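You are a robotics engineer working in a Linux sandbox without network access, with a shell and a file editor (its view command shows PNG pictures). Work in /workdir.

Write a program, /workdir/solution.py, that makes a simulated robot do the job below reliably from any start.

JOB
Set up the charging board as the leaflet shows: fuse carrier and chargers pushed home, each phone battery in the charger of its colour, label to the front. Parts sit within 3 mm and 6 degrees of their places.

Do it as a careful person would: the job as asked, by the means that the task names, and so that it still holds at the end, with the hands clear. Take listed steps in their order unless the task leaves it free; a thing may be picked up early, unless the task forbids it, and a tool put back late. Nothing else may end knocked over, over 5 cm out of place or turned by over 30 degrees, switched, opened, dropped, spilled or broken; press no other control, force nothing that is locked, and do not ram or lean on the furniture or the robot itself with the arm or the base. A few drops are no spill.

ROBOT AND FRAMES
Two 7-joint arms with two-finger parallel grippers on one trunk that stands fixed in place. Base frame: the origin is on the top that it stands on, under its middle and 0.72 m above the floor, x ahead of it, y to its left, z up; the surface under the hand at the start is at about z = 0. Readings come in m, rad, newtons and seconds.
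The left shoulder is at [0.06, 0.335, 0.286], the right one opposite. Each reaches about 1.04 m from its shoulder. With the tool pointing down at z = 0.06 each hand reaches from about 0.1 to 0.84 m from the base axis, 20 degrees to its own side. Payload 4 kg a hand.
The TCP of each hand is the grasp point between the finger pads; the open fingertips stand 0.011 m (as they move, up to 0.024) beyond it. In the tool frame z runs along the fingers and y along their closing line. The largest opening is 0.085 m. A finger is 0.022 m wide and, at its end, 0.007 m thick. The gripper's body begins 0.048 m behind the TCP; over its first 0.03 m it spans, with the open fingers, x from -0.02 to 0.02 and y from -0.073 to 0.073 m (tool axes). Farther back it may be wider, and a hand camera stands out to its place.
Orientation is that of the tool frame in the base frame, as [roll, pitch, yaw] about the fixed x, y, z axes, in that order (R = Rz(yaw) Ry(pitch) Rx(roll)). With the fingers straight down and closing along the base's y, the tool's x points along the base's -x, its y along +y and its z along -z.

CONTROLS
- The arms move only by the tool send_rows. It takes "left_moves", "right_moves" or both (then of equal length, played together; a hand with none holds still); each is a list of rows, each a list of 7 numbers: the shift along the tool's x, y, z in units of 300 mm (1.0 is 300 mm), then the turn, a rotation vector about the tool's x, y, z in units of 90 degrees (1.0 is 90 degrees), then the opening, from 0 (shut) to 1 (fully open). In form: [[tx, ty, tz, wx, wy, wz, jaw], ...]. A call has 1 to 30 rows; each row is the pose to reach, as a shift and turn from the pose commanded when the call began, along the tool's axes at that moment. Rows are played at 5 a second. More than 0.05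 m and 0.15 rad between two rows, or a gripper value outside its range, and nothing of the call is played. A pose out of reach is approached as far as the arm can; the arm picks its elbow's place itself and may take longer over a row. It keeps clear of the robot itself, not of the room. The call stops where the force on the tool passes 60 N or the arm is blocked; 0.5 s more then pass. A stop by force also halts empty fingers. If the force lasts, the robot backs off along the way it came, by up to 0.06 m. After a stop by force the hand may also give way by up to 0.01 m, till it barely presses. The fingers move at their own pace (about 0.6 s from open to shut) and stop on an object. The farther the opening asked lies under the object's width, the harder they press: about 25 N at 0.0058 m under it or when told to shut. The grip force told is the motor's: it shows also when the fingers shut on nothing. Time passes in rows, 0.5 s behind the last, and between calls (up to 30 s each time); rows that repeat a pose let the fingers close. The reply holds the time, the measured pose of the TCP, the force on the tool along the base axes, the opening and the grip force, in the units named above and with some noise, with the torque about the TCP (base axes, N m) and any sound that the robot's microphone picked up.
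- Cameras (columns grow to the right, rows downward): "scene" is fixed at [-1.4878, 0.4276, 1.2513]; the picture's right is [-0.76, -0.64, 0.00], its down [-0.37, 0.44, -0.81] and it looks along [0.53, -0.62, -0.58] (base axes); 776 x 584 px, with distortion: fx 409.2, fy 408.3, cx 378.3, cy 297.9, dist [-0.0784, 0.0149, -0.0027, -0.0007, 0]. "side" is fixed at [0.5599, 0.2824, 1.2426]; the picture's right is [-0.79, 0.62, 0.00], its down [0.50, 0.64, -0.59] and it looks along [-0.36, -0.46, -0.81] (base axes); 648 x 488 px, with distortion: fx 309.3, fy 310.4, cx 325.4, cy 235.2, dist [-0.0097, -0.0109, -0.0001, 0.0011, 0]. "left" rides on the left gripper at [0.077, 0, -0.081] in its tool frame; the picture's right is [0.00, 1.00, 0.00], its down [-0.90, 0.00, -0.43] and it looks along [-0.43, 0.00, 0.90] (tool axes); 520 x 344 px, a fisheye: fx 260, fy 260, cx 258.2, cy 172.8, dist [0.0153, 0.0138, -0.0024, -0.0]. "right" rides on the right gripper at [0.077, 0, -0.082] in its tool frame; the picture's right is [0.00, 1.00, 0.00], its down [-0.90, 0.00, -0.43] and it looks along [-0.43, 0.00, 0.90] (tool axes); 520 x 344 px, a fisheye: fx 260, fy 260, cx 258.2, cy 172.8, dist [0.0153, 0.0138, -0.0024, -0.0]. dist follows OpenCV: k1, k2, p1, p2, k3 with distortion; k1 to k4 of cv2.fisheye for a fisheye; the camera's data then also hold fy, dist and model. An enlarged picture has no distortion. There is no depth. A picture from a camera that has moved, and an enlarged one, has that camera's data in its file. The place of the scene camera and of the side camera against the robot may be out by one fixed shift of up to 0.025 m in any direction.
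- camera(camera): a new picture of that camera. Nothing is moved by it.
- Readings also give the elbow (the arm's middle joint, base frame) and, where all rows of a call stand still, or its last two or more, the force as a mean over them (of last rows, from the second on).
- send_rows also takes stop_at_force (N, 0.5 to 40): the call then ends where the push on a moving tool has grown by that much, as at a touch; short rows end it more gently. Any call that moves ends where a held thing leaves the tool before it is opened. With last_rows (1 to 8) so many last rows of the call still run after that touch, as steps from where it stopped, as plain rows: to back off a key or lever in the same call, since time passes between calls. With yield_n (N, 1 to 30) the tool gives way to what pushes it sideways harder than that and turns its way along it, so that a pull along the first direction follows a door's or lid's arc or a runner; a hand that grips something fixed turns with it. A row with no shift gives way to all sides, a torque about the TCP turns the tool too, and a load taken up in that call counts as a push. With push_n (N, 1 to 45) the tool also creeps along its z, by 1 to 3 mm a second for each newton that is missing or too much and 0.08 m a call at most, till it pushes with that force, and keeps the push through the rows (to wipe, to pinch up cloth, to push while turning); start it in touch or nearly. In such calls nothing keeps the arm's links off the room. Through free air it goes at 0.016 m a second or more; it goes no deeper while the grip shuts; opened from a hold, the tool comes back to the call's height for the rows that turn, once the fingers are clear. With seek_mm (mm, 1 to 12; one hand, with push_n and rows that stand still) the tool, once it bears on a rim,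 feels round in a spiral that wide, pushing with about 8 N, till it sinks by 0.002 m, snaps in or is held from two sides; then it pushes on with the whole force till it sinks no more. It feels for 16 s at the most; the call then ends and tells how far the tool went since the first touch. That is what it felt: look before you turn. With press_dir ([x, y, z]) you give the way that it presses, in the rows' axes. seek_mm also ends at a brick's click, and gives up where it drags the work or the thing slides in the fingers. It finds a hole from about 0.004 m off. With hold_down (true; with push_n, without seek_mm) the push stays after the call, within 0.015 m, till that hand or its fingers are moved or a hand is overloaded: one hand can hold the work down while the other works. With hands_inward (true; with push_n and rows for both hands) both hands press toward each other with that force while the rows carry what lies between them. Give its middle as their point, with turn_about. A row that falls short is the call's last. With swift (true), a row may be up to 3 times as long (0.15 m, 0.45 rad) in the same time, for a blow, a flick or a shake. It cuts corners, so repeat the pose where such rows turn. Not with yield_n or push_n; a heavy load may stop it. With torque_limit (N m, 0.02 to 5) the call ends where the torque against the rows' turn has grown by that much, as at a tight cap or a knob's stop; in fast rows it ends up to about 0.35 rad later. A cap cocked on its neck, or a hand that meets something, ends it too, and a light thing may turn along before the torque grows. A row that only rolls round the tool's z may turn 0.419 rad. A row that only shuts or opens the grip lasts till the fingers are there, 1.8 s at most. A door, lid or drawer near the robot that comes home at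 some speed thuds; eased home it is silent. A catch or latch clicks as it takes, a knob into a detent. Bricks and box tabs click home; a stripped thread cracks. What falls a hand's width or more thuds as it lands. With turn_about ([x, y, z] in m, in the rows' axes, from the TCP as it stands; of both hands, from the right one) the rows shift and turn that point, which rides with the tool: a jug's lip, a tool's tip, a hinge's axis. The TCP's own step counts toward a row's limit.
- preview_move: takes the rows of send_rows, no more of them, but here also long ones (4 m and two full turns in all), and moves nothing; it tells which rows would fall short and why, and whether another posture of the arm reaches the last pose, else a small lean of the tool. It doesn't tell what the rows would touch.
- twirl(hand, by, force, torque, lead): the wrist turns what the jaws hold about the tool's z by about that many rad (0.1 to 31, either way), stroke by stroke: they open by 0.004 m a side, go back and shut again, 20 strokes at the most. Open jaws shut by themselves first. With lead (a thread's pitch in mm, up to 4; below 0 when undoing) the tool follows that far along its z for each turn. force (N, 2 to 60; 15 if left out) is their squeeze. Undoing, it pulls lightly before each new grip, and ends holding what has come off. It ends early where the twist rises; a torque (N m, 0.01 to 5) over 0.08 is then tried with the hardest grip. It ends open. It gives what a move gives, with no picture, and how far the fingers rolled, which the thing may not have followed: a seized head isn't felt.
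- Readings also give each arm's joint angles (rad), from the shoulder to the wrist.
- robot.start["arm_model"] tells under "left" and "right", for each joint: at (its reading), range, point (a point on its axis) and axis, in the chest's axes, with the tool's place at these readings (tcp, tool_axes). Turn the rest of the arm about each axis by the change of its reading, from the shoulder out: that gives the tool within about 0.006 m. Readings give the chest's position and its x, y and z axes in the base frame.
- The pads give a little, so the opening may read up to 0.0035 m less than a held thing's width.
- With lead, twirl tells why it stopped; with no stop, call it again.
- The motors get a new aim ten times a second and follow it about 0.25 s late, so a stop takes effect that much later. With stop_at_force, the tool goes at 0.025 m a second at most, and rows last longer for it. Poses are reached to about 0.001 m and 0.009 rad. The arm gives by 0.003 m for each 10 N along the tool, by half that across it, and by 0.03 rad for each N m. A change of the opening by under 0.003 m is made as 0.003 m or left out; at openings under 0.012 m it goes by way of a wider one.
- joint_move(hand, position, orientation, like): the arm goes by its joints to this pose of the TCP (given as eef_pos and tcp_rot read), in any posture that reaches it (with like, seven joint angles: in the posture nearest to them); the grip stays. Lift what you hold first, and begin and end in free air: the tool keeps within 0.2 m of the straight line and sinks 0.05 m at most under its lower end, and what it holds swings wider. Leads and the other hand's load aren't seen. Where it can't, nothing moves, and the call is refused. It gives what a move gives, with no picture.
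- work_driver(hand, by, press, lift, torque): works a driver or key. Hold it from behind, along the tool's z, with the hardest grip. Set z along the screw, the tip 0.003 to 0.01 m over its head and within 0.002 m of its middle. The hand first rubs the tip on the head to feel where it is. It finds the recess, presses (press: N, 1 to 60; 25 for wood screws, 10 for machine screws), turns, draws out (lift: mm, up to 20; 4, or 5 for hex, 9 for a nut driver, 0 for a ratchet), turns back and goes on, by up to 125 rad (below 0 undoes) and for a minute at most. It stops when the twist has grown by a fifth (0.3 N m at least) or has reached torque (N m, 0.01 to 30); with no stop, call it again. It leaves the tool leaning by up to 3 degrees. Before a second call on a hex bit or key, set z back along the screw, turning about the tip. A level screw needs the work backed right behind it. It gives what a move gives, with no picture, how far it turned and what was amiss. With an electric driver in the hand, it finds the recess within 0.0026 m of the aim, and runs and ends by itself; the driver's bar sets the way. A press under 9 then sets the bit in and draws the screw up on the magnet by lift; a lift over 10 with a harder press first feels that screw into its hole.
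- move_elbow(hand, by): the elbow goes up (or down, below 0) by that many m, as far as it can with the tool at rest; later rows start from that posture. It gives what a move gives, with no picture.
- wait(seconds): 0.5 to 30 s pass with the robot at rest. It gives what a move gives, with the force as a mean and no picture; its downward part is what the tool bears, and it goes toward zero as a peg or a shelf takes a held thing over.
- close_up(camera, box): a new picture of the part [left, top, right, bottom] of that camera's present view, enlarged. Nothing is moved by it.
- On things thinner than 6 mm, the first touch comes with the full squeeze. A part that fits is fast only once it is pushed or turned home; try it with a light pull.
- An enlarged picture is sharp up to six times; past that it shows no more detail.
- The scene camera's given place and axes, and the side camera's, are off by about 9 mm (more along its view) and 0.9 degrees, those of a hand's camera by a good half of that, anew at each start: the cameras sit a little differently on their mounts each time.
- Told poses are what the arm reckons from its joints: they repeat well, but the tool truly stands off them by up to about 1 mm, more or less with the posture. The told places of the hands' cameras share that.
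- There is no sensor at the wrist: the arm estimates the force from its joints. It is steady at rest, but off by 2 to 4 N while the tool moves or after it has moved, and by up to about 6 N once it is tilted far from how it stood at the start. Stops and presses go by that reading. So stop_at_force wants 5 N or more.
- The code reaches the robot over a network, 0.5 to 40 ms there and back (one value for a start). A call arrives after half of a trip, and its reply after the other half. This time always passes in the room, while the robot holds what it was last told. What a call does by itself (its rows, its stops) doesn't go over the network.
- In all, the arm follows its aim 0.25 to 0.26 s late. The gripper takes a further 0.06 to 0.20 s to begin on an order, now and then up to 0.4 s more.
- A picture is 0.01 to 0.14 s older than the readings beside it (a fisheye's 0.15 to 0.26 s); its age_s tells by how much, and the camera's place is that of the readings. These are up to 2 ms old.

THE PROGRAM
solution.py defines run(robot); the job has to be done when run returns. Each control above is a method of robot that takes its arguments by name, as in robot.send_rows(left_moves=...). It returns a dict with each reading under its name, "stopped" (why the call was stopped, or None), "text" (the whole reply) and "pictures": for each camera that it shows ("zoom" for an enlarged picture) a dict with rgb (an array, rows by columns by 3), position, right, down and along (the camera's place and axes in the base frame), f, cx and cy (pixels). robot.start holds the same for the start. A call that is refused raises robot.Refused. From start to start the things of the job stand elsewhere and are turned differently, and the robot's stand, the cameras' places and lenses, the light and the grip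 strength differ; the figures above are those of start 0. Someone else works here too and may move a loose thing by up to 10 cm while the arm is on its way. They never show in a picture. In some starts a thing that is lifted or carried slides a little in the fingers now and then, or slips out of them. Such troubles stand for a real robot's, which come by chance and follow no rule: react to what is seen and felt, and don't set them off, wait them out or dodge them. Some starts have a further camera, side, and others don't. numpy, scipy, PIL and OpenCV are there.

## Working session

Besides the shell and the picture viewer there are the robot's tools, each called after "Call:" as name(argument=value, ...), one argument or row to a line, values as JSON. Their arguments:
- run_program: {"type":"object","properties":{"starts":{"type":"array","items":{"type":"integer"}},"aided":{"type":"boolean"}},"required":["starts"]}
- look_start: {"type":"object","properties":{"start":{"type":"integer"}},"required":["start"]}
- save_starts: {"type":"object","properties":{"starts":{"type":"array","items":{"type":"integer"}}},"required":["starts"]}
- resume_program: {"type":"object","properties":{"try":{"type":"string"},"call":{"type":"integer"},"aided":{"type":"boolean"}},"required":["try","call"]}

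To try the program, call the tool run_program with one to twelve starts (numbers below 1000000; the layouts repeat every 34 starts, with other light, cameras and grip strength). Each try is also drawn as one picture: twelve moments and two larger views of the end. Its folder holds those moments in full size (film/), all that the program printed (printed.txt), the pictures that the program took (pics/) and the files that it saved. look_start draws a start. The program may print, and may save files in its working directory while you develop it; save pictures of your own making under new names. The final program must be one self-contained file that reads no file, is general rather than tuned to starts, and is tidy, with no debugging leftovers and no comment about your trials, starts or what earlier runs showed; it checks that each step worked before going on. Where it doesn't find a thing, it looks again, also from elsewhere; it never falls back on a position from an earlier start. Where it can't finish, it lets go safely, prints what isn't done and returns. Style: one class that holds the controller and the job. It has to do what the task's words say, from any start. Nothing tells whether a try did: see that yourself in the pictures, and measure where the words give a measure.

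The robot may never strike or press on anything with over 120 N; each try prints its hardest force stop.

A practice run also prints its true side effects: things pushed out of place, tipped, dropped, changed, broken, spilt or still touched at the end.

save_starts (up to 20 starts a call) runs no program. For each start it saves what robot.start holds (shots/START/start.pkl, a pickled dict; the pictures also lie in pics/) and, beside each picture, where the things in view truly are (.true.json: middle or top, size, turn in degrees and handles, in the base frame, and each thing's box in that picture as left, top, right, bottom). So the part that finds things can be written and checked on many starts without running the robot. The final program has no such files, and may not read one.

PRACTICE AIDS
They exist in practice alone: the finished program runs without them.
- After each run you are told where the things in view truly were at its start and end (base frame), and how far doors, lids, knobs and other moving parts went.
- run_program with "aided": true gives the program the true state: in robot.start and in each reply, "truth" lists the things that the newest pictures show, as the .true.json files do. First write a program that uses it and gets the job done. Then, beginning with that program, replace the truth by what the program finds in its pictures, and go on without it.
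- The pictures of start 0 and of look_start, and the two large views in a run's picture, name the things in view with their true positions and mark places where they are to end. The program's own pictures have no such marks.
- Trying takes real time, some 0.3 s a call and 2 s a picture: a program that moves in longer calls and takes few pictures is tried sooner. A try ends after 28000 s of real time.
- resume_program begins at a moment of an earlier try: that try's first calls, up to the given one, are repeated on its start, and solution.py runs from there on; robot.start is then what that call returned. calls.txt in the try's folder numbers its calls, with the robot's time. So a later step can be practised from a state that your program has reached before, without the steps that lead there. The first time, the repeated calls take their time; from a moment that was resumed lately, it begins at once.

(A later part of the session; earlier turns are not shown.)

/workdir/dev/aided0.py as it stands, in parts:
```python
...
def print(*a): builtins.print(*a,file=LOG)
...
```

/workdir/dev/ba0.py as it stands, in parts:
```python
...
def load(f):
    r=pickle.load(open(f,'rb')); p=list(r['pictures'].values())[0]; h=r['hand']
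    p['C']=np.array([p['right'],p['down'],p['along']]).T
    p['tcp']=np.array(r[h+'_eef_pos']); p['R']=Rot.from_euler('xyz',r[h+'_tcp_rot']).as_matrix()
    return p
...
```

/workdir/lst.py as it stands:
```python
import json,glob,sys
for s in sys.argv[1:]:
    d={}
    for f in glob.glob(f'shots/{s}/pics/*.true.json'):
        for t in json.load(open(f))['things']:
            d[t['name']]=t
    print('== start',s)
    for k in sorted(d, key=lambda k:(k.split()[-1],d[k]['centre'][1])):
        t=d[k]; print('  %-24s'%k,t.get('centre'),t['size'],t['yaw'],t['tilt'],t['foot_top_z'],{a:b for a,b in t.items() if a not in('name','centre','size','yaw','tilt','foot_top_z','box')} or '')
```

```bash
cd /workdir; grep -n "orange charger" runs/011_start31/log.txt | cut -c1-230; echo; grep -n "yellow phone" runs/011_start31/log.txt | cut -c1-230|head -20; echo; grep -n "charger" runs/011_start30/log.txt | grep -E "push_n|seek" | cut -c1-230
```

```text
44:55.4 go [0.322 0.265 0.2  ] l [0.3206, 0.2649, 0.2002] Fz 0.7 w 0.0587 0.1 orange charger ([1.0, 0.0, -156.0], -90.0, 0)  
45:55.4 see l [0.3206, 0.2649, 0.2002] Fz 0.7 w 0.0587 0.1 orange charger ([1.0, 0.0, -156.0], -90.0, 0) ['taken'] 
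46:56.5 go [0.322 0.265 0.108] l [0.3217, 0.2648, 0.108] Fz 2.4 w 0.0587 0.1 orange charger ([0.0, 0.0, -64.0], -90.0, 0)  
47:57.6 go [0.322 0.265 0.063] l [0.3223, 0.2657, 0.0627] Fz 1.1 w 0.0587 0.1 orange charger ([-0.0, -1.0, -19.0], -90.0, 0)  
48:59.2 rel {} l [0.3223, 0.2656, 0.0632] Fz 0.9 w 0.046 36.7 orange charger ([-0.0, -1.0, -19.0], -90.0, 0)  
49:60.3 rel {} l [0.3223, 0.2652, 0.0929] Fz -0.2 w 0.046 36.5 orange charger ([-0.0, -0.0, -19.0], -90.0, 0)  
50:61.4 go [0.322 0.265 0.19 ] l [0.3218, 0.265, 0.1906] Fz 1.0 w 0.0348 0.9 orange charger ([-3.0, -11.0, -147.0], -105.0, 0) ['stopped in row 3 (left hand): the held thing left the tool; '] 
51:64.7 go [ 0.4595 -0.142   0.19  ] l [0.4599, -0.1411, 0.1904] Fz 1.4 w 0.0 29.4 orange charger ([-141.0, 395.0, -146.0], -105.0, 0)  
52:DROPPED {'name': 'orange charger', 'centre': [0.319, 0.254, 0.044], 'size': [0.046, 0.054, 0.059], 'yaw': -105.0, 'tilt': 0, 'foot_top_z': [0.014, 0.073]}
53:68.0 go [0.319 0.254 0.2  ] l [0.3182, 0.253, 0.2] Fz 2.1 w 0.0575 0.1 orange charger ([1.0, 1.0, -156.0], -105.0, 0)  
54:68.0 see l [0.3182, 0.253, 0.2] Fz 2.1 w 0.0575 0.1 orange charger ([1.0, 1.0, -156.0], -105.0, 0) ['taken'] 
55:69.1 go [0.319 0.254 0.108] l [0.3196, 0.2534, 0.1077] Fz 1.6 w 0.0575 0.1 orange charger ([-1.0, 1.0, -64.0], -105.0, 0)  
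56:70.2 go [0.319 0.254 0.063] l [0.3188, 0.2541, 0.0628] Fz 1.2 w 0.0575 0.0 orange charger ([0.0, -0.0, -19.0], -105.0, 0)  
57:71.8 rel {} l [0.3188, 0.2541, 0.0629] Fz 1.5 w 0.046 36.5 orange charger ([0.0, -0.0, -19.0], -105.0, 0)  
58:72.9 rel {} l [0.3184, 0.2543, 0.0929] Fz 0.5 w 0.046 36.8 orange charger ([1.0, -0.0, -19.0], -105.0, 0)  
59:74.0 go [0.319 0.254 0.19 ] l [0.319, 0.254, 0.1905] Fz -0.2 w 0.046 37.0 orange charger ([0.0, 0.0, -19.0], -105.0, 0)  
60:77.3 go [ 0.4595 -0.142   0.19  ] l [0.4596, -0.1419, 0.1881] Fz 0.1 w 0.046 36.9 orange charger ([0.0, -0.0, -19.0], -90.0, 0)  
61:79.0 go [ 0.4591 -0.1419  0.1161] l [0.4583, -0.1421, 0.1156] Fz 1.1 w 0.046 36.6 orange charger ([1.0, 0.0, -19.0], -90.0, 0)  
62:79.7 go [ 0.4588 -0.1421  0.1156] l [0.4588, -0.1422, 0.1162] Fz 1.4 w 0.046 36.8 orange charger ([0.0, 0.0, -19.0], -90.0, 0)  
63:81.5 rel {'stop_at_force': 8} l [0.4597, -0.142, 0.0945] Fz -1.0 w 0.046 37.0 orange charger ([0.0, 0.0, -19.0], -90.0, 0) ['stopped in row 3 (left hand): the force on the tool changed '] 
64:83.8 rel {'push_n': 28} l [0.4601, -0.1421, 0.0873] Fz 27.0 w 0.046 37.0 orange charger ([-0.0, 0.0, -19.0], -90.0, 0) ['heard: snap'] 
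65:85.1 rel {} l [0.4599, -0.1421, 0.0869] Fz 2.9 w 0.056 0.0 orange charger ([0.0, 0.0, -18.0], -90.0, 0)  
66:86.2 rel {} l [0.4584, -0.1424, 0.1719] Fz 0.2 w 0.056 0.0 orange charger ([2.0, 0.0, -103.0], -90.0, 0)  

96:129.2 go [ 0.322 -0.195  0.2  ] r [0.3217, -0.1944, 0.1994] Fz -0.5 w 0.0467 0.1 yellow phone battery ([0.0, -1.0, -160.0], -90.0, 0)  
97:129.2 see r [0.3217, -0.1944, 0.1994] Fz -0.5 w 0.0467 0.1 yellow phone battery ([0.0, -1.0, -160.0], -90.0, 0) ['taken'] 
98:130.2 go [ 0.322 -0.195  0.112] r [0.3221, -0.1946, 0.1122] Fz -2.2 w 0.0467 0.0 yellow phone battery ([-0.0, -0.0, -73.0], -90.0, 0)  
99:131.3 go [ 0.322 -0.195  0.067] r [0.3233, -0.1939, 0.0785] Fz 32.8 w 0.0485 5.3 yellow phone battery ([-1.0, -1.0, -40.0], -90.0, 0)  
100:132.9 rel {} r [0.3236, -0.1929, 0.0796] Fz 35.6 w 0.034 36.7 yellow phone battery ([-2.0, -1.0, -42.0], -90.0, 0)  CHANGED [('blue phone battery', [0.322, -0.247, 0.038], [0.323, -0.243, 0.041], -90.0, 12)]
101:134.0 rel {} r [0.3219, -0.1964, 0.0971] Fz -0.2 w 0.034 36.9 yellow phone battery ([-2.0, 0.0, -41.0], -90.0, 1)  CHANGED [('blue phone battery', [0.323, -0.243, 0.041], [0.322, -0.248, 0.039], -90.0, 0)]
102:135.1 go [ 0.322 -0.195  0.19 ] r [0.3221, -0.195, 0.1907] Fz -1.1 w 0.034 36.4 yellow phone battery ([-1.0, 0.0, -44.0], -90.0, 0)  
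103:137.1 go [0.4675 0.056  0.19  ] r [0.4162, -0.0334, 0.1888] Fz -0.1 w 0.034 36.9 yellow phone battery ([-1.0, -1.0, -44.0], -90.0, 0) ['right hand out of reach, approached as far as the arm can: r'] 
104:137.8 go [0.4687 0.0566 0.1828] r [0.4177, -0.0322, 0.1899] Fz 0.3 w 0.034 36.2 yellow phone battery ([-2.0, 0.0, -44.0], -90.0, 0) ['right hand out of reach, approached as far as the arm can: r'] 
105:138.6 go [0.4692 0.0558 0.1829] r [0.4199, -0.0322, 0.1898] Fz 1.0 w 0.034 36.7 yellow phone battery ([-1.0, 0.0, -44.0], -91.0, 0) ['right hand out of reach, approached as far as the arm can: r'] 
106:140.4 rel {'stop_at_force': 8} r [0.4206, -0.0325, 0.1605] Fz 0.4 w 0.034 37.3 yellow phone battery ([-1.0, 1.0, -44.0], -91.0, 0)  
107:141.3 rel {'push_n': 10} r [0.4218, -0.0323, 0.1552] Fz -0.8 w 0.034 36.7 yellow phone battery ([-1.0, 0.0, -44.0], -91.0, 0) ['right hand out of reach, approached as far as the arm can: r'] 
108:142.4 rel {} r [0.4218, -0.0323, 0.1552] Fz -0.5 w 0.0447 0.0 yellow phone battery ([-61.0, 43.0, -140.0], 119.0, 90)  
109:143.5 rel {} r [0.4211, -0.0319, 0.1902] Fz -1.7 w 0.0447 0.1 yellow phone battery ([-60.0, 43.0, -175.0], 119.0, 90)  

27:32.7 rel {'push_n': 28} l [0.4612, 0.0554, 0.0849] Fz 25.2 w 0.046 27.4 yellow charger ([-1.0, 1.0, -17.0], -90.0, 0) ['heard: snap'] 
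41:50.1 rel {'push_n': 28} l [0.461, 0.1215, 0.0866] Fz 26.2 w 0.046 27.4 red charger ([-1.0, 1.0, -19.0], -90.0, 0) ['heard: snap'] 
55:70.0 rel {'push_n': 28} l [0.4601, -0.1428, 0.0867] Fz 27.0 w 0.046 28.2 orange charger ([-0.0, 1.0, -19.0], -90.0, 0) ['heard: snap'] 
69:90.3 rel {'push_n': 28} l [0.4599, -0.0772, 0.084] Fz 24.8 w 0.046 28.1 blue charger ([0.0, 0.0, -16.0], -90.0, 0) ['heard: snap'] 
83:111.2 rel {'push_n': 28} l [0.46, -0.0111, 0.0881] Fz 27.5 w 0.046 27.6 green charger ([0.0, 0.0, -19.0], -90.0, 0) ['heard: snap'] 
```

```bash
cd /workdir; grep -c "out of reach" runs/011_start*/log.txt; grep -n "out of reach" runs/011_start30/log.txt | cut -c1-200 | head -8; sed -n 84,102p runs/011_start30/log.txt | cut -c1-200; head -30 runs/011_start31/calls.txt | cut -c1-200; python3 - <<'E'
import pickle,numpy as np
for s in (0,30,31):
    d=pickle.load(open(f'shots/{s}/start.pkl','rb'))
    print(s,{k:v for k,v in d.items() if k not in('pictures','text','arm_model','truth')})
for h in ('right',):
    print(d['arm_model'][h])
E
```

```text
runs/011_start25/log.txt:0
runs/011_start26/log.txt:0
runs/011_start27/log.txt:0
runs/011_start28/log.txt:0
runs/011_start29/log.txt:0
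runs/011_start30/log.txt:8
runs/011_start31/log.txt:12
runs/011_start32/log.txt:0
runs/011_start33/log.txt:0
runs/011_start9/log.txt:0
94:126.7 go [0.4675 0.056  0.19  ] r [0.4621, 0.045, 0.1885] Fz 0.6 w 0.034 27.7 yellow phone battery ([-0.0, 0.0, -28.0], -90.0, 0) ['right hand out of reach, approached as far as the arm can: r'] 
95:127.4 go [0.4676 0.056  0.1675] r [0.4646, 0.0491, 0.1785] Fz 0.5 w 0.034 28.0 yellow phone battery ([0.0, -0.0, -28.0], -90.0, 0) ['right hand out of reach, approached as far as the arm can: r'] 
96:128.1 go [0.4671 0.0561 0.1675] r [0.4652, 0.0504, 0.1735] Fz 0.6 w 0.034 28.6 yellow phone battery ([-0.0, -0.0, -28.0], -90.0, 0) ['right hand out of reach, approached as far as the arm can: r'] 
98:135.9 rel {'push_n': 12, 'seek_mm' r [0.4677, 0.0544, 0.1392] Fz 1.5 w 0.034 27.7 yellow phone battery ([0.0, 1.0, -28.0], -90.0, 1) ['right hand out of reach, approached as far as the arm can: r',
101:140.4 rel {} r [0.4657, 0.0551, 0.1434] Fz 0.3 w 0.0439 0.1 yellow phone battery ([2.0, -0.0, -32.0], -90.0, 0) ['right hand out of reach, approached as far as the arm can: r'] 
115:155.3 go [0.4675 0.122  0.19  ] r [0.4443, 0.0514, 0.1891] Fz 1.1 w 0.034 28.1 red phone battery ([-2.0, -0.0, -41.0], -90.0, 2) ['right hand out of reach, approached as far as the arm can: r'] 
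116:156.0 go [0.4698 0.1224 0.1801] r [0.4444, 0.0528, 0.189] Fz 0.6 w 0.034 27.9 red phone battery ([-2.0, -1.0, -41.0], -89.0, 2) ['right hand out of reach, approached as far as the arm can: r'] 
117:156.7 go [0.4699 0.1228 0.18  ] r [0.4444, 0.0527, 0.189] Fz 0.6 w 0.034 27.5 red phone battery ([-2.0, -1.0, -41.0], -89.0, 2) ['right hand out of reach, approached as far as the arm can: r'] 
113.6 rel {} l [0.4599, -0.0126, 0.0882] Fz 1.0 w 0.0552 0.1 green charger ([0.0, 2.0, -19.0], -90.0, 0)  
114.9 rel {} l [0.4596, -0.0109, 0.1761] Fz 0.1 w 0.0552 0.0 green charger ([0.0, -0.0, -107.0], -90.0, 0)  
117.0 go [0.36 0.3  0.25] l [0.3601, 0.3007, 0.2499] Fz -0.1 w 0.0552 0.1 green charger ([100.0, -312.0, -181.0], -90.0, 0)  
118.5 go [ 0.322 -0.195  0.2  ] r [0.322, -0.1949, 0.1998] Fz 1.4 w 0.0468 0.0 yellow phone battery ([0.0, -0.0, -161.0], -90.0, 0)  
118.5 see r [0.322, -0.1949, 0.1998] Fz 1.4 w 0.0468 0.0 yellow phone battery ([0.0, -0.0, -161.0], -90.0, 0) ['taken'] 
119.7 go [ 0.322 -0.195  0.112] r [0.3224, -0.1953, 0.1119] Fz 2.5 w 0.0468 0.1 yellow phone battery ([-0.0, 0.0, -73.0], -90.0, 0)  
120.9 go [ 0.322 -0.195  0.067] r [0.3222, -0.1951, 0.067] Fz 0.5 w 0.0468 0.1 yellow phone battery ([-0.0, 0.0, -28.0], -90.0, 0)  
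122.0 rel {} r [0.3221, -0.195, 0.0673] Fz 0.4 w 0.034 27.8 yellow phone battery ([-0.0, 0.0, -28.0], -90.0, 0)  
123.1 rel {} r [0.3219, -0.1952, 0.0972] Fz -0.6 w 0.034 27.8 yellow phone battery ([0.0, 0.0, -28.0], -90.0, 0)  
124.2 go [ 0.322 -0.195  0.19 ] r [0.3218, -0.1941, 0.1905] Fz -0.2 w 0.034 28.2 yellow phone battery ([0.0, 0.0, -28.0], -90.0, 0)  
126.7 go [0.4675 0.056  0.19  ] r [0.4621, 0.045, 0.1885] Fz 0.6 w 0.034 27.7 yellow phone battery ([-0.0, 0.0, -28.0], -90.0, 0) ['right hand out of reach, approached as far as the arm can: r'] 
127.4 go [0.4676 0.056  0.1675] r [0.4646, 0.0491, 0.1785] Fz 0.5 w 0.034 28.0 yellow phone battery ([0.0, -0.0, -28.0], -90.0, 0) ['right hand out of reach, approached as far as the arm can: r'] 
128.1 go [0.4671 0.0561 0.1675] r [0.4652, 0.0504, 0.1735] Fz 0.6 w 0.034 28.6 yellow phone battery ([-0.0, -0.0, -28.0], -90.0, 0) ['right hand out of reach, approached as far as the arm can: r'] 
129.9 rel {'stop_at_force': 8} r [0.4651, 0.0507, 0.1535] Fz 2.5 w 0.034 28.1 yellow phone battery ([-0.0, 0.0, -28.0], -90.0, 0) ['stopped in row 3 (right hand): the force on the tool changed'] 
135.9 rel {'push_n': 12, 'seek_mm' r [0.4677, 0.0544, 0.1392] Fz 1.5 w 0.034 27.7 yellow phone battery ([0.0, 1.0, -28.0], -90.0, 1) ['right hand out of reach, approached as far as the arm can: r', 't
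138.2 rel {'push_n': 10} r [0.4677, 0.0547, 0.139] Fz 9.6 w 0.034 27.8 yellow phone battery ([0.0, 0.0, -28.0], -90.0, 1)  
139.7 rel {} r [0.4676, 0.0546, 0.139] Fz 0.7 w 0.0439 0.0 yellow phone battery ([0.0, 0.0, -28.0], -90.0, 0)  
140.4 rel {} r [0.4657, 0.0551, 0.1434] Fz 0.3 w 0.0439 0.1 yellow phone battery ([2.0, -0.0, -32.0], -90.0, 0) ['right hand out of reach, approached as far as the arm can: r'] 
142.9 go [ 0.322 -0.351  0.2  ] r [0.3222, -0.3509, 0.2014] Fz 1.8 w 0.0468 0.1 red phone battery ([-0.0, -0.0, -162.0], -90.0, 0)  CHANGED [('yellow phone battery', [0.468, 0.055, 0.111], [0.46, 0.02
1 1.7 s send_rows
2 1.7 s camera
3 2.9 s send_rows
4 4.0 s send_rows
5 4.9 s send_rows
6 6.0 s send_rows
7 7.2 s send_rows
8 8.5 s send_rows
9 9.6 s send_rows
10 10.3 s send_rows
11 12.2 s send_rows
12 14.5 s send_rows
13 16.2 s send_rows
14 17.3 s send_rows
15 19.0 s send_rows
16 20.7 s send_rows
17 20.7 s camera
18 21.8 s send_rows
19 22.9 s send_rows
20 24.5 s send_rows
21 25.6 s send_rows
22 26.7 s send_rows
23 28.2 s send_rows
24 29.1 s send_rows
25 29.8 s send_rows
26 31.6 s send_rows
27 33.9 s send_rows
28 35.2 s send_rows
29 36.3 s send_rows
30 37.9 s send_rows
0 {'stopped': None, 'clock': 0.0, 'left_eef_pos': [0.4368, 0.1433, 0.2818], 'left_tcp_rot': [-3.141, 0.0, 3.14], 'left_force': [0.0, 0.0, 0.0], 'left_wrist_torque': [0.0, 0.0, 0.0], 'left_grip_width': 0.0851, 'left_grip_force': 0.1, 'left_joint angles': [0.084, 0.339, -0.513, 1.58, 0.171, 1.269, 2.519], 'left_elbow': [0.1969, 0.3252, 0.6842], 'right_eef_pos': [0.4808, -0.2537, 0.266], 'right_tcp_rot': [3.141, 0.002, 3.14], 'right_force': [0.0, 0.0, 0.0], 'right_wrist_torque': [0.0, 0.0, 0.0], 'right_grip_width': 0.0851, 'right_grip_force': 0.0, 'right_joint angles': [-0.56, 0.602, -1.22, 1.58, 0.574, 1.365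, 2.417], 'right_elbow': [0.2529, -0.462, 0.6359], 'chest position': [0.0001, -0.0, 0.2858], 'chest axes': [[1.0, -0.0004, 0.0], [0.0004, 1.0, 0.0], [0.0, 0.0, 1.0]]}
30 {'stopped': None, 'clock': 0.0, 'left_eef_pos': [0.3625, 0.1009, 0.3594], 'left_tcp_rot': [-3.141, 0.0, 3.14], 'left_force': [0.0, 0.0, 0.0], 'left_wrist_torque': [0.0, 0.0, 0.0], 'left_grip_width': 0.0852, 'left_grip_force': 0.0, 'left_joint angles': [0.316, 0.182, -0.403, 1.504, 0.072, 1.47, 2.423], 'left_elbow': [0.1319, 0.313, 0.6999], 'right_eef_pos': [0.5015, -0.3533, 0.2765], 'right_tcp_rot': [3.142, 0.002, -3.141], 'right_force': [0.0, 0.0, 0.0], 'right_wrist_torque': [0.0, 0.0, 0.0], 'right_grip_width': 0.0852, 'right_grip_force': 0.0, 'right_joint angles': [0.679, 0.518, 1.162, 1.562, -0.482, 1.381, -2.613], 'right_elbow': [0.2321, -0.203, 0.648], 'chest position': [0.0002, -0.0001, 0.2859], 'chest axes': [[1.0, -0.0004, 0.0], [0.0004, 1.0, 0.0], [0.0, 0.0, 1.0]]}
31 {'stopped': None, 'clock': 0.0, 'left_eef_pos': [0.4376, 0.1418, 0.3145], 'left_tcp_rot': [3.142, 0.0, -3.138], 'left_force': [0.0, 0.0, 0.0], 'left_wrist_torque': [0.0, 0.0, 0.0], 'left_grip_width': 0.0853, 'left_grip_force': 0.0, 'left_joint angles': [0.037, 0.333, -0.592, 1.492, 0.187, 1.374, 2.498], 'left_elbow': [0.194, 0.331, 0.6852], 'right_eef_pos': [0.3779, -0.2615, 0.3403], 'right_tcp_rot': [3.138, 0.0, 3.142], 'right_force': [0.0, 0.0, 0.0], 'right_wrist_torque': [0.0, 0.0, 0.0], 'right_grip_width': 0.0853, 'right_grip_force': 0.0, 'right_joint angles': [2.117, -0.541, 1.3, 1.742, 0.517, 1.559, 2.278], 'right_elbow': [0.1779, -0.5049, 0.65], 'chest position': [-0.0001, 0.0001, 0.2858], 'chest axes': [[1.0, 0.0, 0.0], [0.0, 1.0, 0.0], [0.0, 0.0, 1.0]]}
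{'at': [2.11708, -0.54053, 1.30097, 1.74114, 0.51714, 1.55875, 2.27818], 'range': [[-3.05433, 3.05433], [-2.19911, 2.19911], [-3.05433, 3.05433], [0.03491, 2.53073], [-3.05433, 3.05433], [-2.04204, 2.04204], [-3.05433, 3.05433]], 'point': [[0.06, -0.33, -0.1283], [0.0646, -0.3272, 0.0], [0.1263, -0.4164, 0.1804], [0.1783, -0.5053, 0.364], [0.3095, -0.3432, 0.365], [0.3781, -0.2625, 0.3639], [0.378, -0.2619, 0.1965]], 'axis': [[0.0, 0.0, 1.0], [-0.8545, -0.5195, 0.0], [-0.2674, 0.4398, -0.8574], [-0.6571, 0.5676, 0.496], [-0.6493, -0.7605, 0.0101], [-0.7605, 0.6493, 0.002], [0.0002, -0.0028, 1.0]], 'slides': [False, False, False, False, False, False, False], 'tcp': [0.3779, -0.2615, 0.0544], 'tool_axes': [[-1.0, -0.0007, 0.0002], [-0.0007, 1.0, 0.0028], [-0.0002, 0.0028, -1.0]]}
```

```bash
cd /workdir; cat dev/mont.py; ls runs/007_start0 runs/008_start20 runs/009_start20 | tr '\n' ' '; python3 dev/mont.py 4 400 runs/007_start0/{c00,c02,b00,b02,f00,f02}.pkl runs/008_start20/{pre,held,hover}.pkl runs/009_start20/{fheld,bheld,bhover}.pkl; python3 - <<'E'
import pickle,numpy as np
for s in list(range(0,37)):
    d=pickle.load(open(f'shots/{s}/start.pkl','rb'))
    print(s,np.round(d['left_joint angles'],1),np.round(d['right_joint angles'],1), d['left_eef_pos'][1], d['right_eef_pos'][1])
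E
```

```text
import sys,pickle,cv2,numpy as np,glob
def img(f):
    if f.endswith('.pkl'):
        r=pickle.load(open(f,'rb')); return list(r['pictures'].values())[0]['rgb'][:,:,::-1]
    return cv2.imread(f)
def mont(ims,cols=3,size=520,out='/tmp/m.png',names=None):
    rows=(len(ims)+cols-1)//cols
    W=np.zeros((rows*size,cols*size,3),np.uint8)
    for i,im in enumerate(ims):
        s=size/max(im.shape[:2]); im=cv2.resize(im,None,fx=s,fy=s,interpolation=cv2.INTER_AREA if s<1 else cv2.INTER_CUBIC) if s!=1 else im.copy()
        if names: cv2.putText(im,names[i],(4,16),0,0.5,(0,255,255),1)
        im=im[:size,:size]
        W[i//cols*size:i//cols*size+im.shape[0],i%cols*size:i%cols*size+im.shape[1]]=im
    cv2.imwrite(out,W)
if __name__=='__main__':
    cols,size=int(sys.argv[1]),int(sys.argv[2])
    fs=sys.argv[3:]
    mont([img(f) for f in fs],cols,size,names=[f.split('/')[-1][:-4] for f in fs])
runs/007_start0: b00.pkl b01.pkl b02.pkl b03.pkl c00.pkl c01.pkl c02.pkl c03.pkl c04.pkl c05.pkl c06.pkl calls.txt f00.pkl f01.pkl f02.pkl f03.pkl f04.pkl film film.png pics printed.txt s00.pkl s01.pkl s02.pkl s03.pkl s04.pkl s05.pkl s06.pkl s07.pkl s08.pkl s09.pkl s10.pkl s11.pkl s12.pkl sall.pkl sfull.pkl shole.pkl solution.py  runs/008_start20: calls.txt film film.png grip.pkl held.pkl hover.pkl pics pre.pkl printed.txt settle0.pkl settle1.pkl settle2.pkl solution.py under0.pkl under1.pkl under2.pkl under3.pkl  runs/009_start20: bheld.pkl bhome.pkl bhover.pkl calls.txt fheld.pkl fhome.pkl fhover.pkl film film.png fpre.pkl home.pkl home2.pkl pics printed.txt solution.py 0 [ 0.1  0.3 -0.5  1.6  0.2  1.3  2.5] [-0.6  0.6 -1.2  1.6  0.6  1.4  2.4] 0.1433 -0.2537
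1 [ 0.   0.4 -0.6  1.6  0.2  1.3  2.5] [-0.7  0.7 -1.4  1.6  0.7  1.4  2.4] 0.1376 -0.2741
2 [ 0.2  0.4 -0.4  1.4  0.2  1.4  2.5] [-0.7  0.7 -1.5  1.6  0.7  1.5  2.3] 0.102 -0.2871
3 [ 0.3  0.4 -0.4  1.3  0.1  1.5  2.5] [ 2.2 -0.5  1.4  1.6  0.5  1.6  2.3] 0.0817 -0.2403
4 [ 0.1  0.4 -0.5  1.6  0.2  1.3  2.5] [-0.8  0.6 -1.5  1.5  0.6  1.6  2.4] 0.1278 -0.2964
5 [ 0.3  0.2 -0.4  1.5  0.1  1.4  2.4] [-0.5  0.5 -1.1  1.5  0.5  1.4  2.5] 0.1036 -0.247
6 [-0.2  0.4 -1.   1.4  0.3  1.5  2.4] [-0.6  0.3 -1.2  1.7  0.3  1.3  2.5] 0.1455 -0.2181
7 [-0.   0.4 -0.8  1.5  0.3  1.4  2.4] [-0.7  0.3 -1.3  1.6  0.3  1.5  2.5] 0.1337 -0.233
8 [ 0.1  0.4 -0.6  1.6  0.2  1.3  2.5] [-0.8  0.6 -1.5  1.6  0.6  1.5  2.4] 0.1321 -0.2913
9 [ 0.   0.3 -0.6  1.4  0.2  1.5  2.5] [-0.8  0.6 -1.4  1.6  0.6  1.4  2.5] 0.1339 -0.3043
10 [-0.3  0.4 -1.1  1.5  0.4  1.4  2.3] [-0.5  0.4 -1.2  1.6  0.4  1.5  2.4] 0.1552 -0.1992
11 [-0.   0.4 -0.7  1.6  0.2  1.2  2.5] [-0.7  0.6 -1.5  1.6  0.6  1.5  2.4] 0.154 -0.2829
12 [ 0.4  0.2 -0.3  1.5  0.1  1.5  2.4] [-0.5  0.5 -1.   1.5  0.4  1.4  2.6] 0.1022 -0.2476
13 [ 0.   0.3 -0.5  1.6  0.1  1.3  2.6] [-0.4  0.3 -1.1  1.7  0.3  1.3  2.5] 0.1661 -0.2027
14 [ 0.2  0.4 -0.5  1.5  0.2  1.3  2.4] [-0.8  0.5 -1.4  1.5  0.5  1.6  2.5] 0.0896 -0.2972
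15 [-0.   0.4 -0.7  1.6  0.2  1.3  2.4] [-0.4  0.5 -1.   1.5  0.4  1.4  2.5] 0.1371 -0.2348
16 [-0.2  0.3 -0.8  1.5  0.2  1.4  2.5] [-0.4  0.5 -1.1  1.5  0.5  1.4  2.5] 0.1606 -0.2374
17 [ 0.2  0.3 -0.4  1.4  0.1  1.4  2.5] [-0.5  0.4 -1.3  1.5  0.4  1.5  2.4] 0.1349 -0.2012
18 [ 0.2  0.4 -0.5  1.4  0.2  1.4  2.5] [-0.6  0.3 -1.3  1.5  0.3  1.5  2.5] 0.0995 -0.2131
19 [-0.   0.4 -0.6  1.6  0.2  1.3  2.5] [-0.7  0.6 -1.3  1.5  0.6  1.4  2.5] 0.1429 -0.2735
20 [ 0.2  0.4 -0.5  1.5  0.2  1.3  2.4] [-0.6  0.3 -1.3  1.5  0.3  1.5  2.5] 0.1008 -0.2137
21 [ 0.1  0.3 -0.4  1.4  0.1  1.4  2.6] [-0.8  0.5 -1.4  1.4  0.5  1.6  2.5] 0.1481 -0.2999
22 [-0.1  0.3 -0.6  1.6  0.2  1.2  2.5] [-0.8  0.7 -1.5  1.6  0.7  1.5  2.4] 0.1604 -0.2898
23 [ 0.1  0.4 -0.6  1.5  0.2  1.3  2.4] [ 2.1 -0.5  1.3  1.7  0.5  1.6  2.3] 0.1034 -0.266
24 [ 0.2  0.1 -0.4  1.5  0.   1.5  2.5] [-0.6  0.6 -1.2  1.5  0.5  1.4  2.5] 0.1316 -0.2588
25 [ 0.3  0.4 -0.4  1.3  0.1  1.5  2.5] [-0.8  0.5 -1.4  1.5  0.5  1.6  2.5] 0.0855 -0.2959
26 [ 0.4  0.2 -0.4  1.5  0.1  1.4  2.4] [-0.8  0.6 -1.4  1.5  0.6  1.5  2.5] 0.0756 -0.3008
27 [ 0.4  0.2 -0.3  1.5  0.1  1.5  2.4] [-0.7  0.7 -1.5  1.6  0.7  1.5  2.4] 0.0856 -0.2867
28 [ 0.5  0.2 -0.3  1.4  0.1  1.5  2.4] [-0.4  0.3 -1.   1.6  0.3  1.4  2.5] 0.0743 -0.19
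29 [ 0.6  0.2 -0.1  1.5  0.   1.5  2.4] [-0.5  0.5 -1.1  1.4  0.5  1.5  2.5] 0.0766 -0.2428
30 [ 0.3  0.2 -0.4  1.5  0.1  1.5  2.4] [ 0.7  0.5  1.2  1.6 -0.5  1.4 -2.6] 0.1009 -0.3533
31 [ 0.   0.3 -0.6  1.5  0.2  1.4  2.5] [ 2.1 -0.5  1.3  1.7  0.5  1.6  2.3] 0.1418 -0.2615
32 [ 0.4  0.2 -0.4  1.5  0.1  1.5  2.4] [-0.6  0.6 -1.2  1.6  0.6  1.4  2.4] 0.0814 -0.2562
33 [ 0.3  0.4 -0.4  1.5  0.2  1.3  2.5] [-0.6  0.6 -1.3  1.5  0.6  1.5  2.4] 0.0964 -0.259
34 [-0.2  0.4 -0.8  1.6  0.3  1.3  2.4] [-0.8  0.6 -1.5  1.6  0.6  1.5  2.4] 0.1618 -0.3013
35 [-0.1  0.4 -0.8  1.5  0.3  1.3  2.4] [-0.8  0.6 -1.5  1.6  0.6  1.5  2.4] 0.1393 -0.2931
36 [ 0.3  0.2 -0.4  1.5  0.1  1.5  2.4] [ 2.2 -0.5  1.4  1.6  0.5  1.6  2.3] 0.1137 -0.2417
```

View /tmp/m.png

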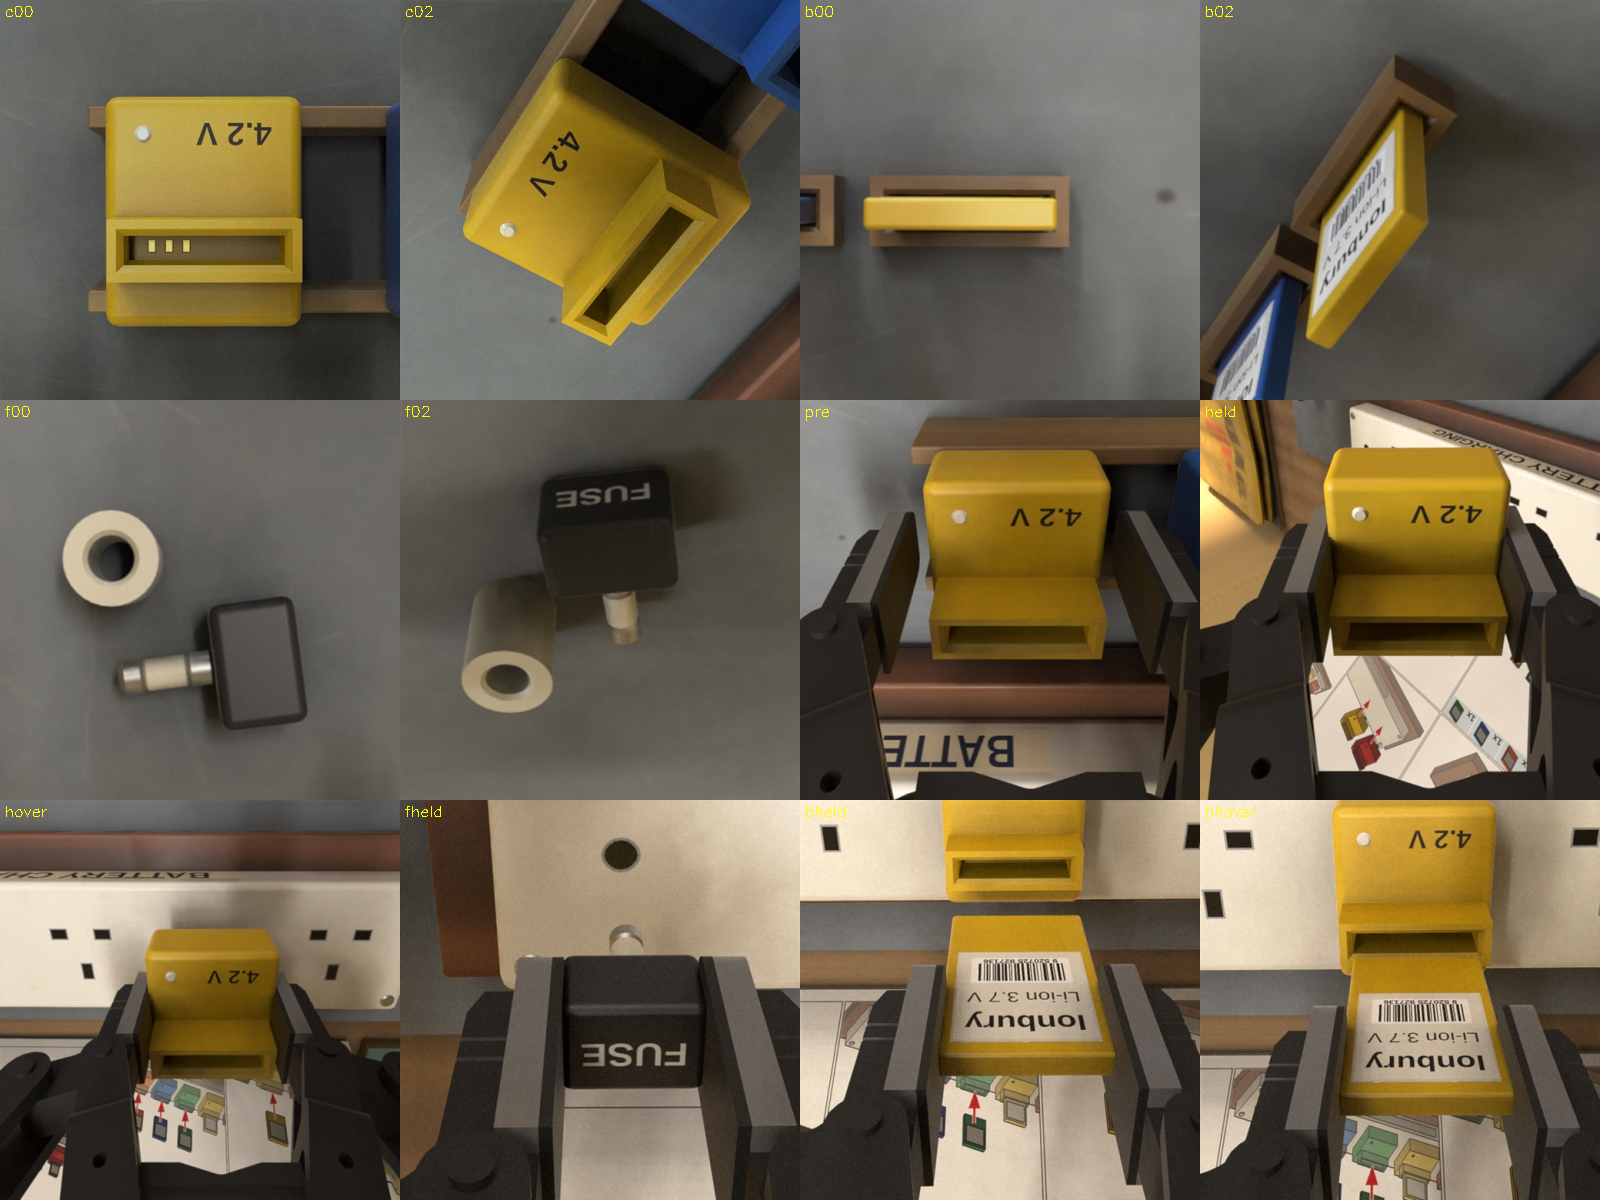

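```bash
cd /workdir; cat > dev/ik0.py <<'E'
import pickle,numpy as np
from scipy.spatial.transform import Rotation as Rot
def fk(m,q):
    R=np.eye(3); t=np.zeros(3); pts=[]
    for a,p,d in zip(m['axis'],m['point'],np.array(q)-m['at']):
        pts.append(R@np.array(p)+t)
        Q=Rot.from_rotvec(np.array(a)/np.linalg.norm(a)*d).as_matrix()
        t=t+R@(np.array(p)-Q@p); R=R@Q
    return R@m['tcp']+t,R@np.array(m['tool_axes']).T,np.array(pts)
def unit(v): return v/np.linalg.norm(v,axis=-1,keepdims=True)
def dih(a,b,ax): return np.arctan2(np.sum(np.cross(a,b)*ax,-1),np.sum(a*b,-1))
for s in (0,31):
  d=pickle.load(open(f'shots/{s}/start.pkl','rb'))
  for h in('left','right'):
    m=d['arm_model'][h]; P=np.array(m['point'])
    print(h,np.round(np.linalg.norm(P[3]-P[1]),4),np.round(np.linalg.norm(P[5]-P[3]),4),np.round(np.linalg.norm(m['tcp']-P[5]),4),P[:2].tolist())
    sg=1 if h=='left' else -1
    rng=np.random.default_rng(0)
    for k in range(3):
        q=np.array([0,0.6,-0.8,1.5,0.4,1.2,1.])+rng.normal(0,0.3,7)
        p,R,pts=fk(m,q)
        S,E,W=pts[1],pts[3],pts[5]
        u=unit(E-S); f=unit(W-E); z=R[:,2]; up=np.array([0,0,1.])
        h2=unit(np.cross(up,u)); h4=unit(np.cross(u,f)); h6=unit(np.cross(f,z))
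        g=[-sg*np.arctan2(u[1],u[0]),np.arccos(u[2]),-sg*dih(h2,h4,u),np.arccos(u@f),-sg*dih(h4,h6,f),np.arccos(f@z),-sg*dih(h6,R[:,1],z)]
        print('  ',np.round(q,2),np.round(g,2))
E
python3 dev/ik0.py; python3 lst.py 0 | cut -c1-170; python3 dev/mont.py 2 700 start0/pics/000_scene.png start0/pics/000_side.png runs/007_start0/sfull.pkl runs/007_start0/sall.pkl
```

```text
left 0.4208 0.3145 0.3095 [[0.06, 0.33, -0.1283], [0.0604, 0.3354, 0.0]]
   [ 0.04  0.56 -0.61  1.53  0.24  1.31  1.39] [ 0.03  0.55  0.63  1.54 -0.24  1.31  1.77]
   [ 0.28  0.39 -1.18  1.31  0.41  0.5   0.93] [ 0.26  0.38  1.22  1.33 -0.44  0.51  2.25]
   [-0.37  0.38 -0.96  1.41  0.52  1.51  0.96] [-0.39  0.37  1.    1.42 -0.52  1.52  2.2 ]
right 0.4208 0.3144 0.3095 [[0.06, -0.33, -0.1283], [0.0571, -0.3346, 0.0]]
   [ 0.04  0.56 -0.61  1.53  0.24  1.31  1.39] [ 0.03  0.55  0.63  1.54 -0.24  1.31  1.77]
   [ 0.28  0.39 -1.18  1.31  0.41  0.5   0.93] [ 0.26  0.37  1.22  1.33 -0.44  0.51  2.25]
   [-0.37  0.38 -0.96  1.41  0.52  1.51  0.96] [-0.39  0.37  1.    1.42 -0.52  1.52  2.2 ]
left 0.4209 0.3145 0.3095 [[0.06, 0.33, -0.1283], [0.0602, 0.3354, 0.0]]
   [ 0.04  0.56 -0.61  1.53  0.24  1.31  1.39] [ 0.03  0.55  0.63  1.54 -0.24  1.31  1.77]
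   [ 0.28  0.39 -1.18  1.31  0.41  0.5   0.93] [ 0.26  0.37  1.22  1.33 -0.44  0.51  2.25]
   [-0.37  0.38 -0.96  1.41  0.52  1.51  0.96] [-0.39  0.37  1.    1.42 -0.52  1.52  2.2 ]
right 0.4209 0.3144 0.3095 [[0.06, -0.33, -0.1283], [0.0646, -0.3272, 0.0]]
   [ 0.04  0.56 -0.61  1.53  0.24  1.31  1.39] [ 0.03  0.55  0.63  1.54 -0.24  1.31  1.77]
   [ 0.28  0.39 -1.18  1.31  0.41  0.5   0.93] [ 0.26  0.37  1.22  1.33 -0.44  0.51  2.25]
   [-0.37  0.38 -0.96  1.41  0.52  1.51  0.96] [-0.39  0.37  1.    1.42 -0.52  1.52  2.2 ]
== start 0
  green phone battery      [0.322, -0.403, 0.039] [0.034, 0.006, 0.053] -90.0 0 [0.012, 0.065] 
  red phone battery        [0.322, -0.351, 0.039] [0.034, 0.006, 0.053] -90.0 0 [0.012, 0.065] 
  orange phone battery     [0.322, -0.299, 0.039] [0.034, 0.006, 0.053] -90.0 0 [0.012, 0.065] 
  blue phone battery       [0.322, -0.247, 0.039] [0.034, 0.006, 0.053] -90.0 0 [0.012, 0.065] 
  yellow phone battery     [0.322, -0.195, 0.039] [0.034, 0.006, 0.053] -90.0 0 [0.012, 0.065] 
  fuse carrier             [0.459, -0.344, 0.02] [0.022, 0.016, 0.032] -173.0 90 [0.012, 0.028] 
  yellow charger           [0.322, 0.055, 0.044] [0.046, 0.054, 0.059] -90.0 0 [0.014, 0.073] 
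  blue charger             [0.322, 0.125, 0.044] [0.046, 0.054, 0.059] -90.0 0 [0.014, 0.073] 
  red charger              [0.322, 0.195, 0.044] [0.046, 0.054, 0.059] -90.0 0 [0.014, 0.073] 
  orange charger           [0.322, 0.265, 0.044] [0.046, 0.054, 0.059] -90.0 0 [0.014, 0.073] 
  green charger            [0.322, 0.335, 0.044] [0.046, 0.054, 0.059] -90.0 0 [0.014, 0.073] 
  paste jar                [0.63, 0.34, 0.036] [0.044, 0.044, 0.048] -90.0 0 [0.012, 0.06] 
  charging leaflet         [0.675, -0.03, 0.133] [0.42, 0.193, 0.265] -90.0 0 [0.0, 0.265] 
  grey work mat            [0.38, -0.03, 0.019] [0.8, 0.34, 0.037] -90.0 0 [0.0, 0.037] 
  charging strip           [0.458, -0.03, 0.037] [0.43, 0.11, 0.05] -90.0 0 [0.012, 0.062] 
  glue tube                [0.63, 0.25, 0.042] [0.02, 0.02, 0.06] -90.0 0 [0.012, 0.072] 
```

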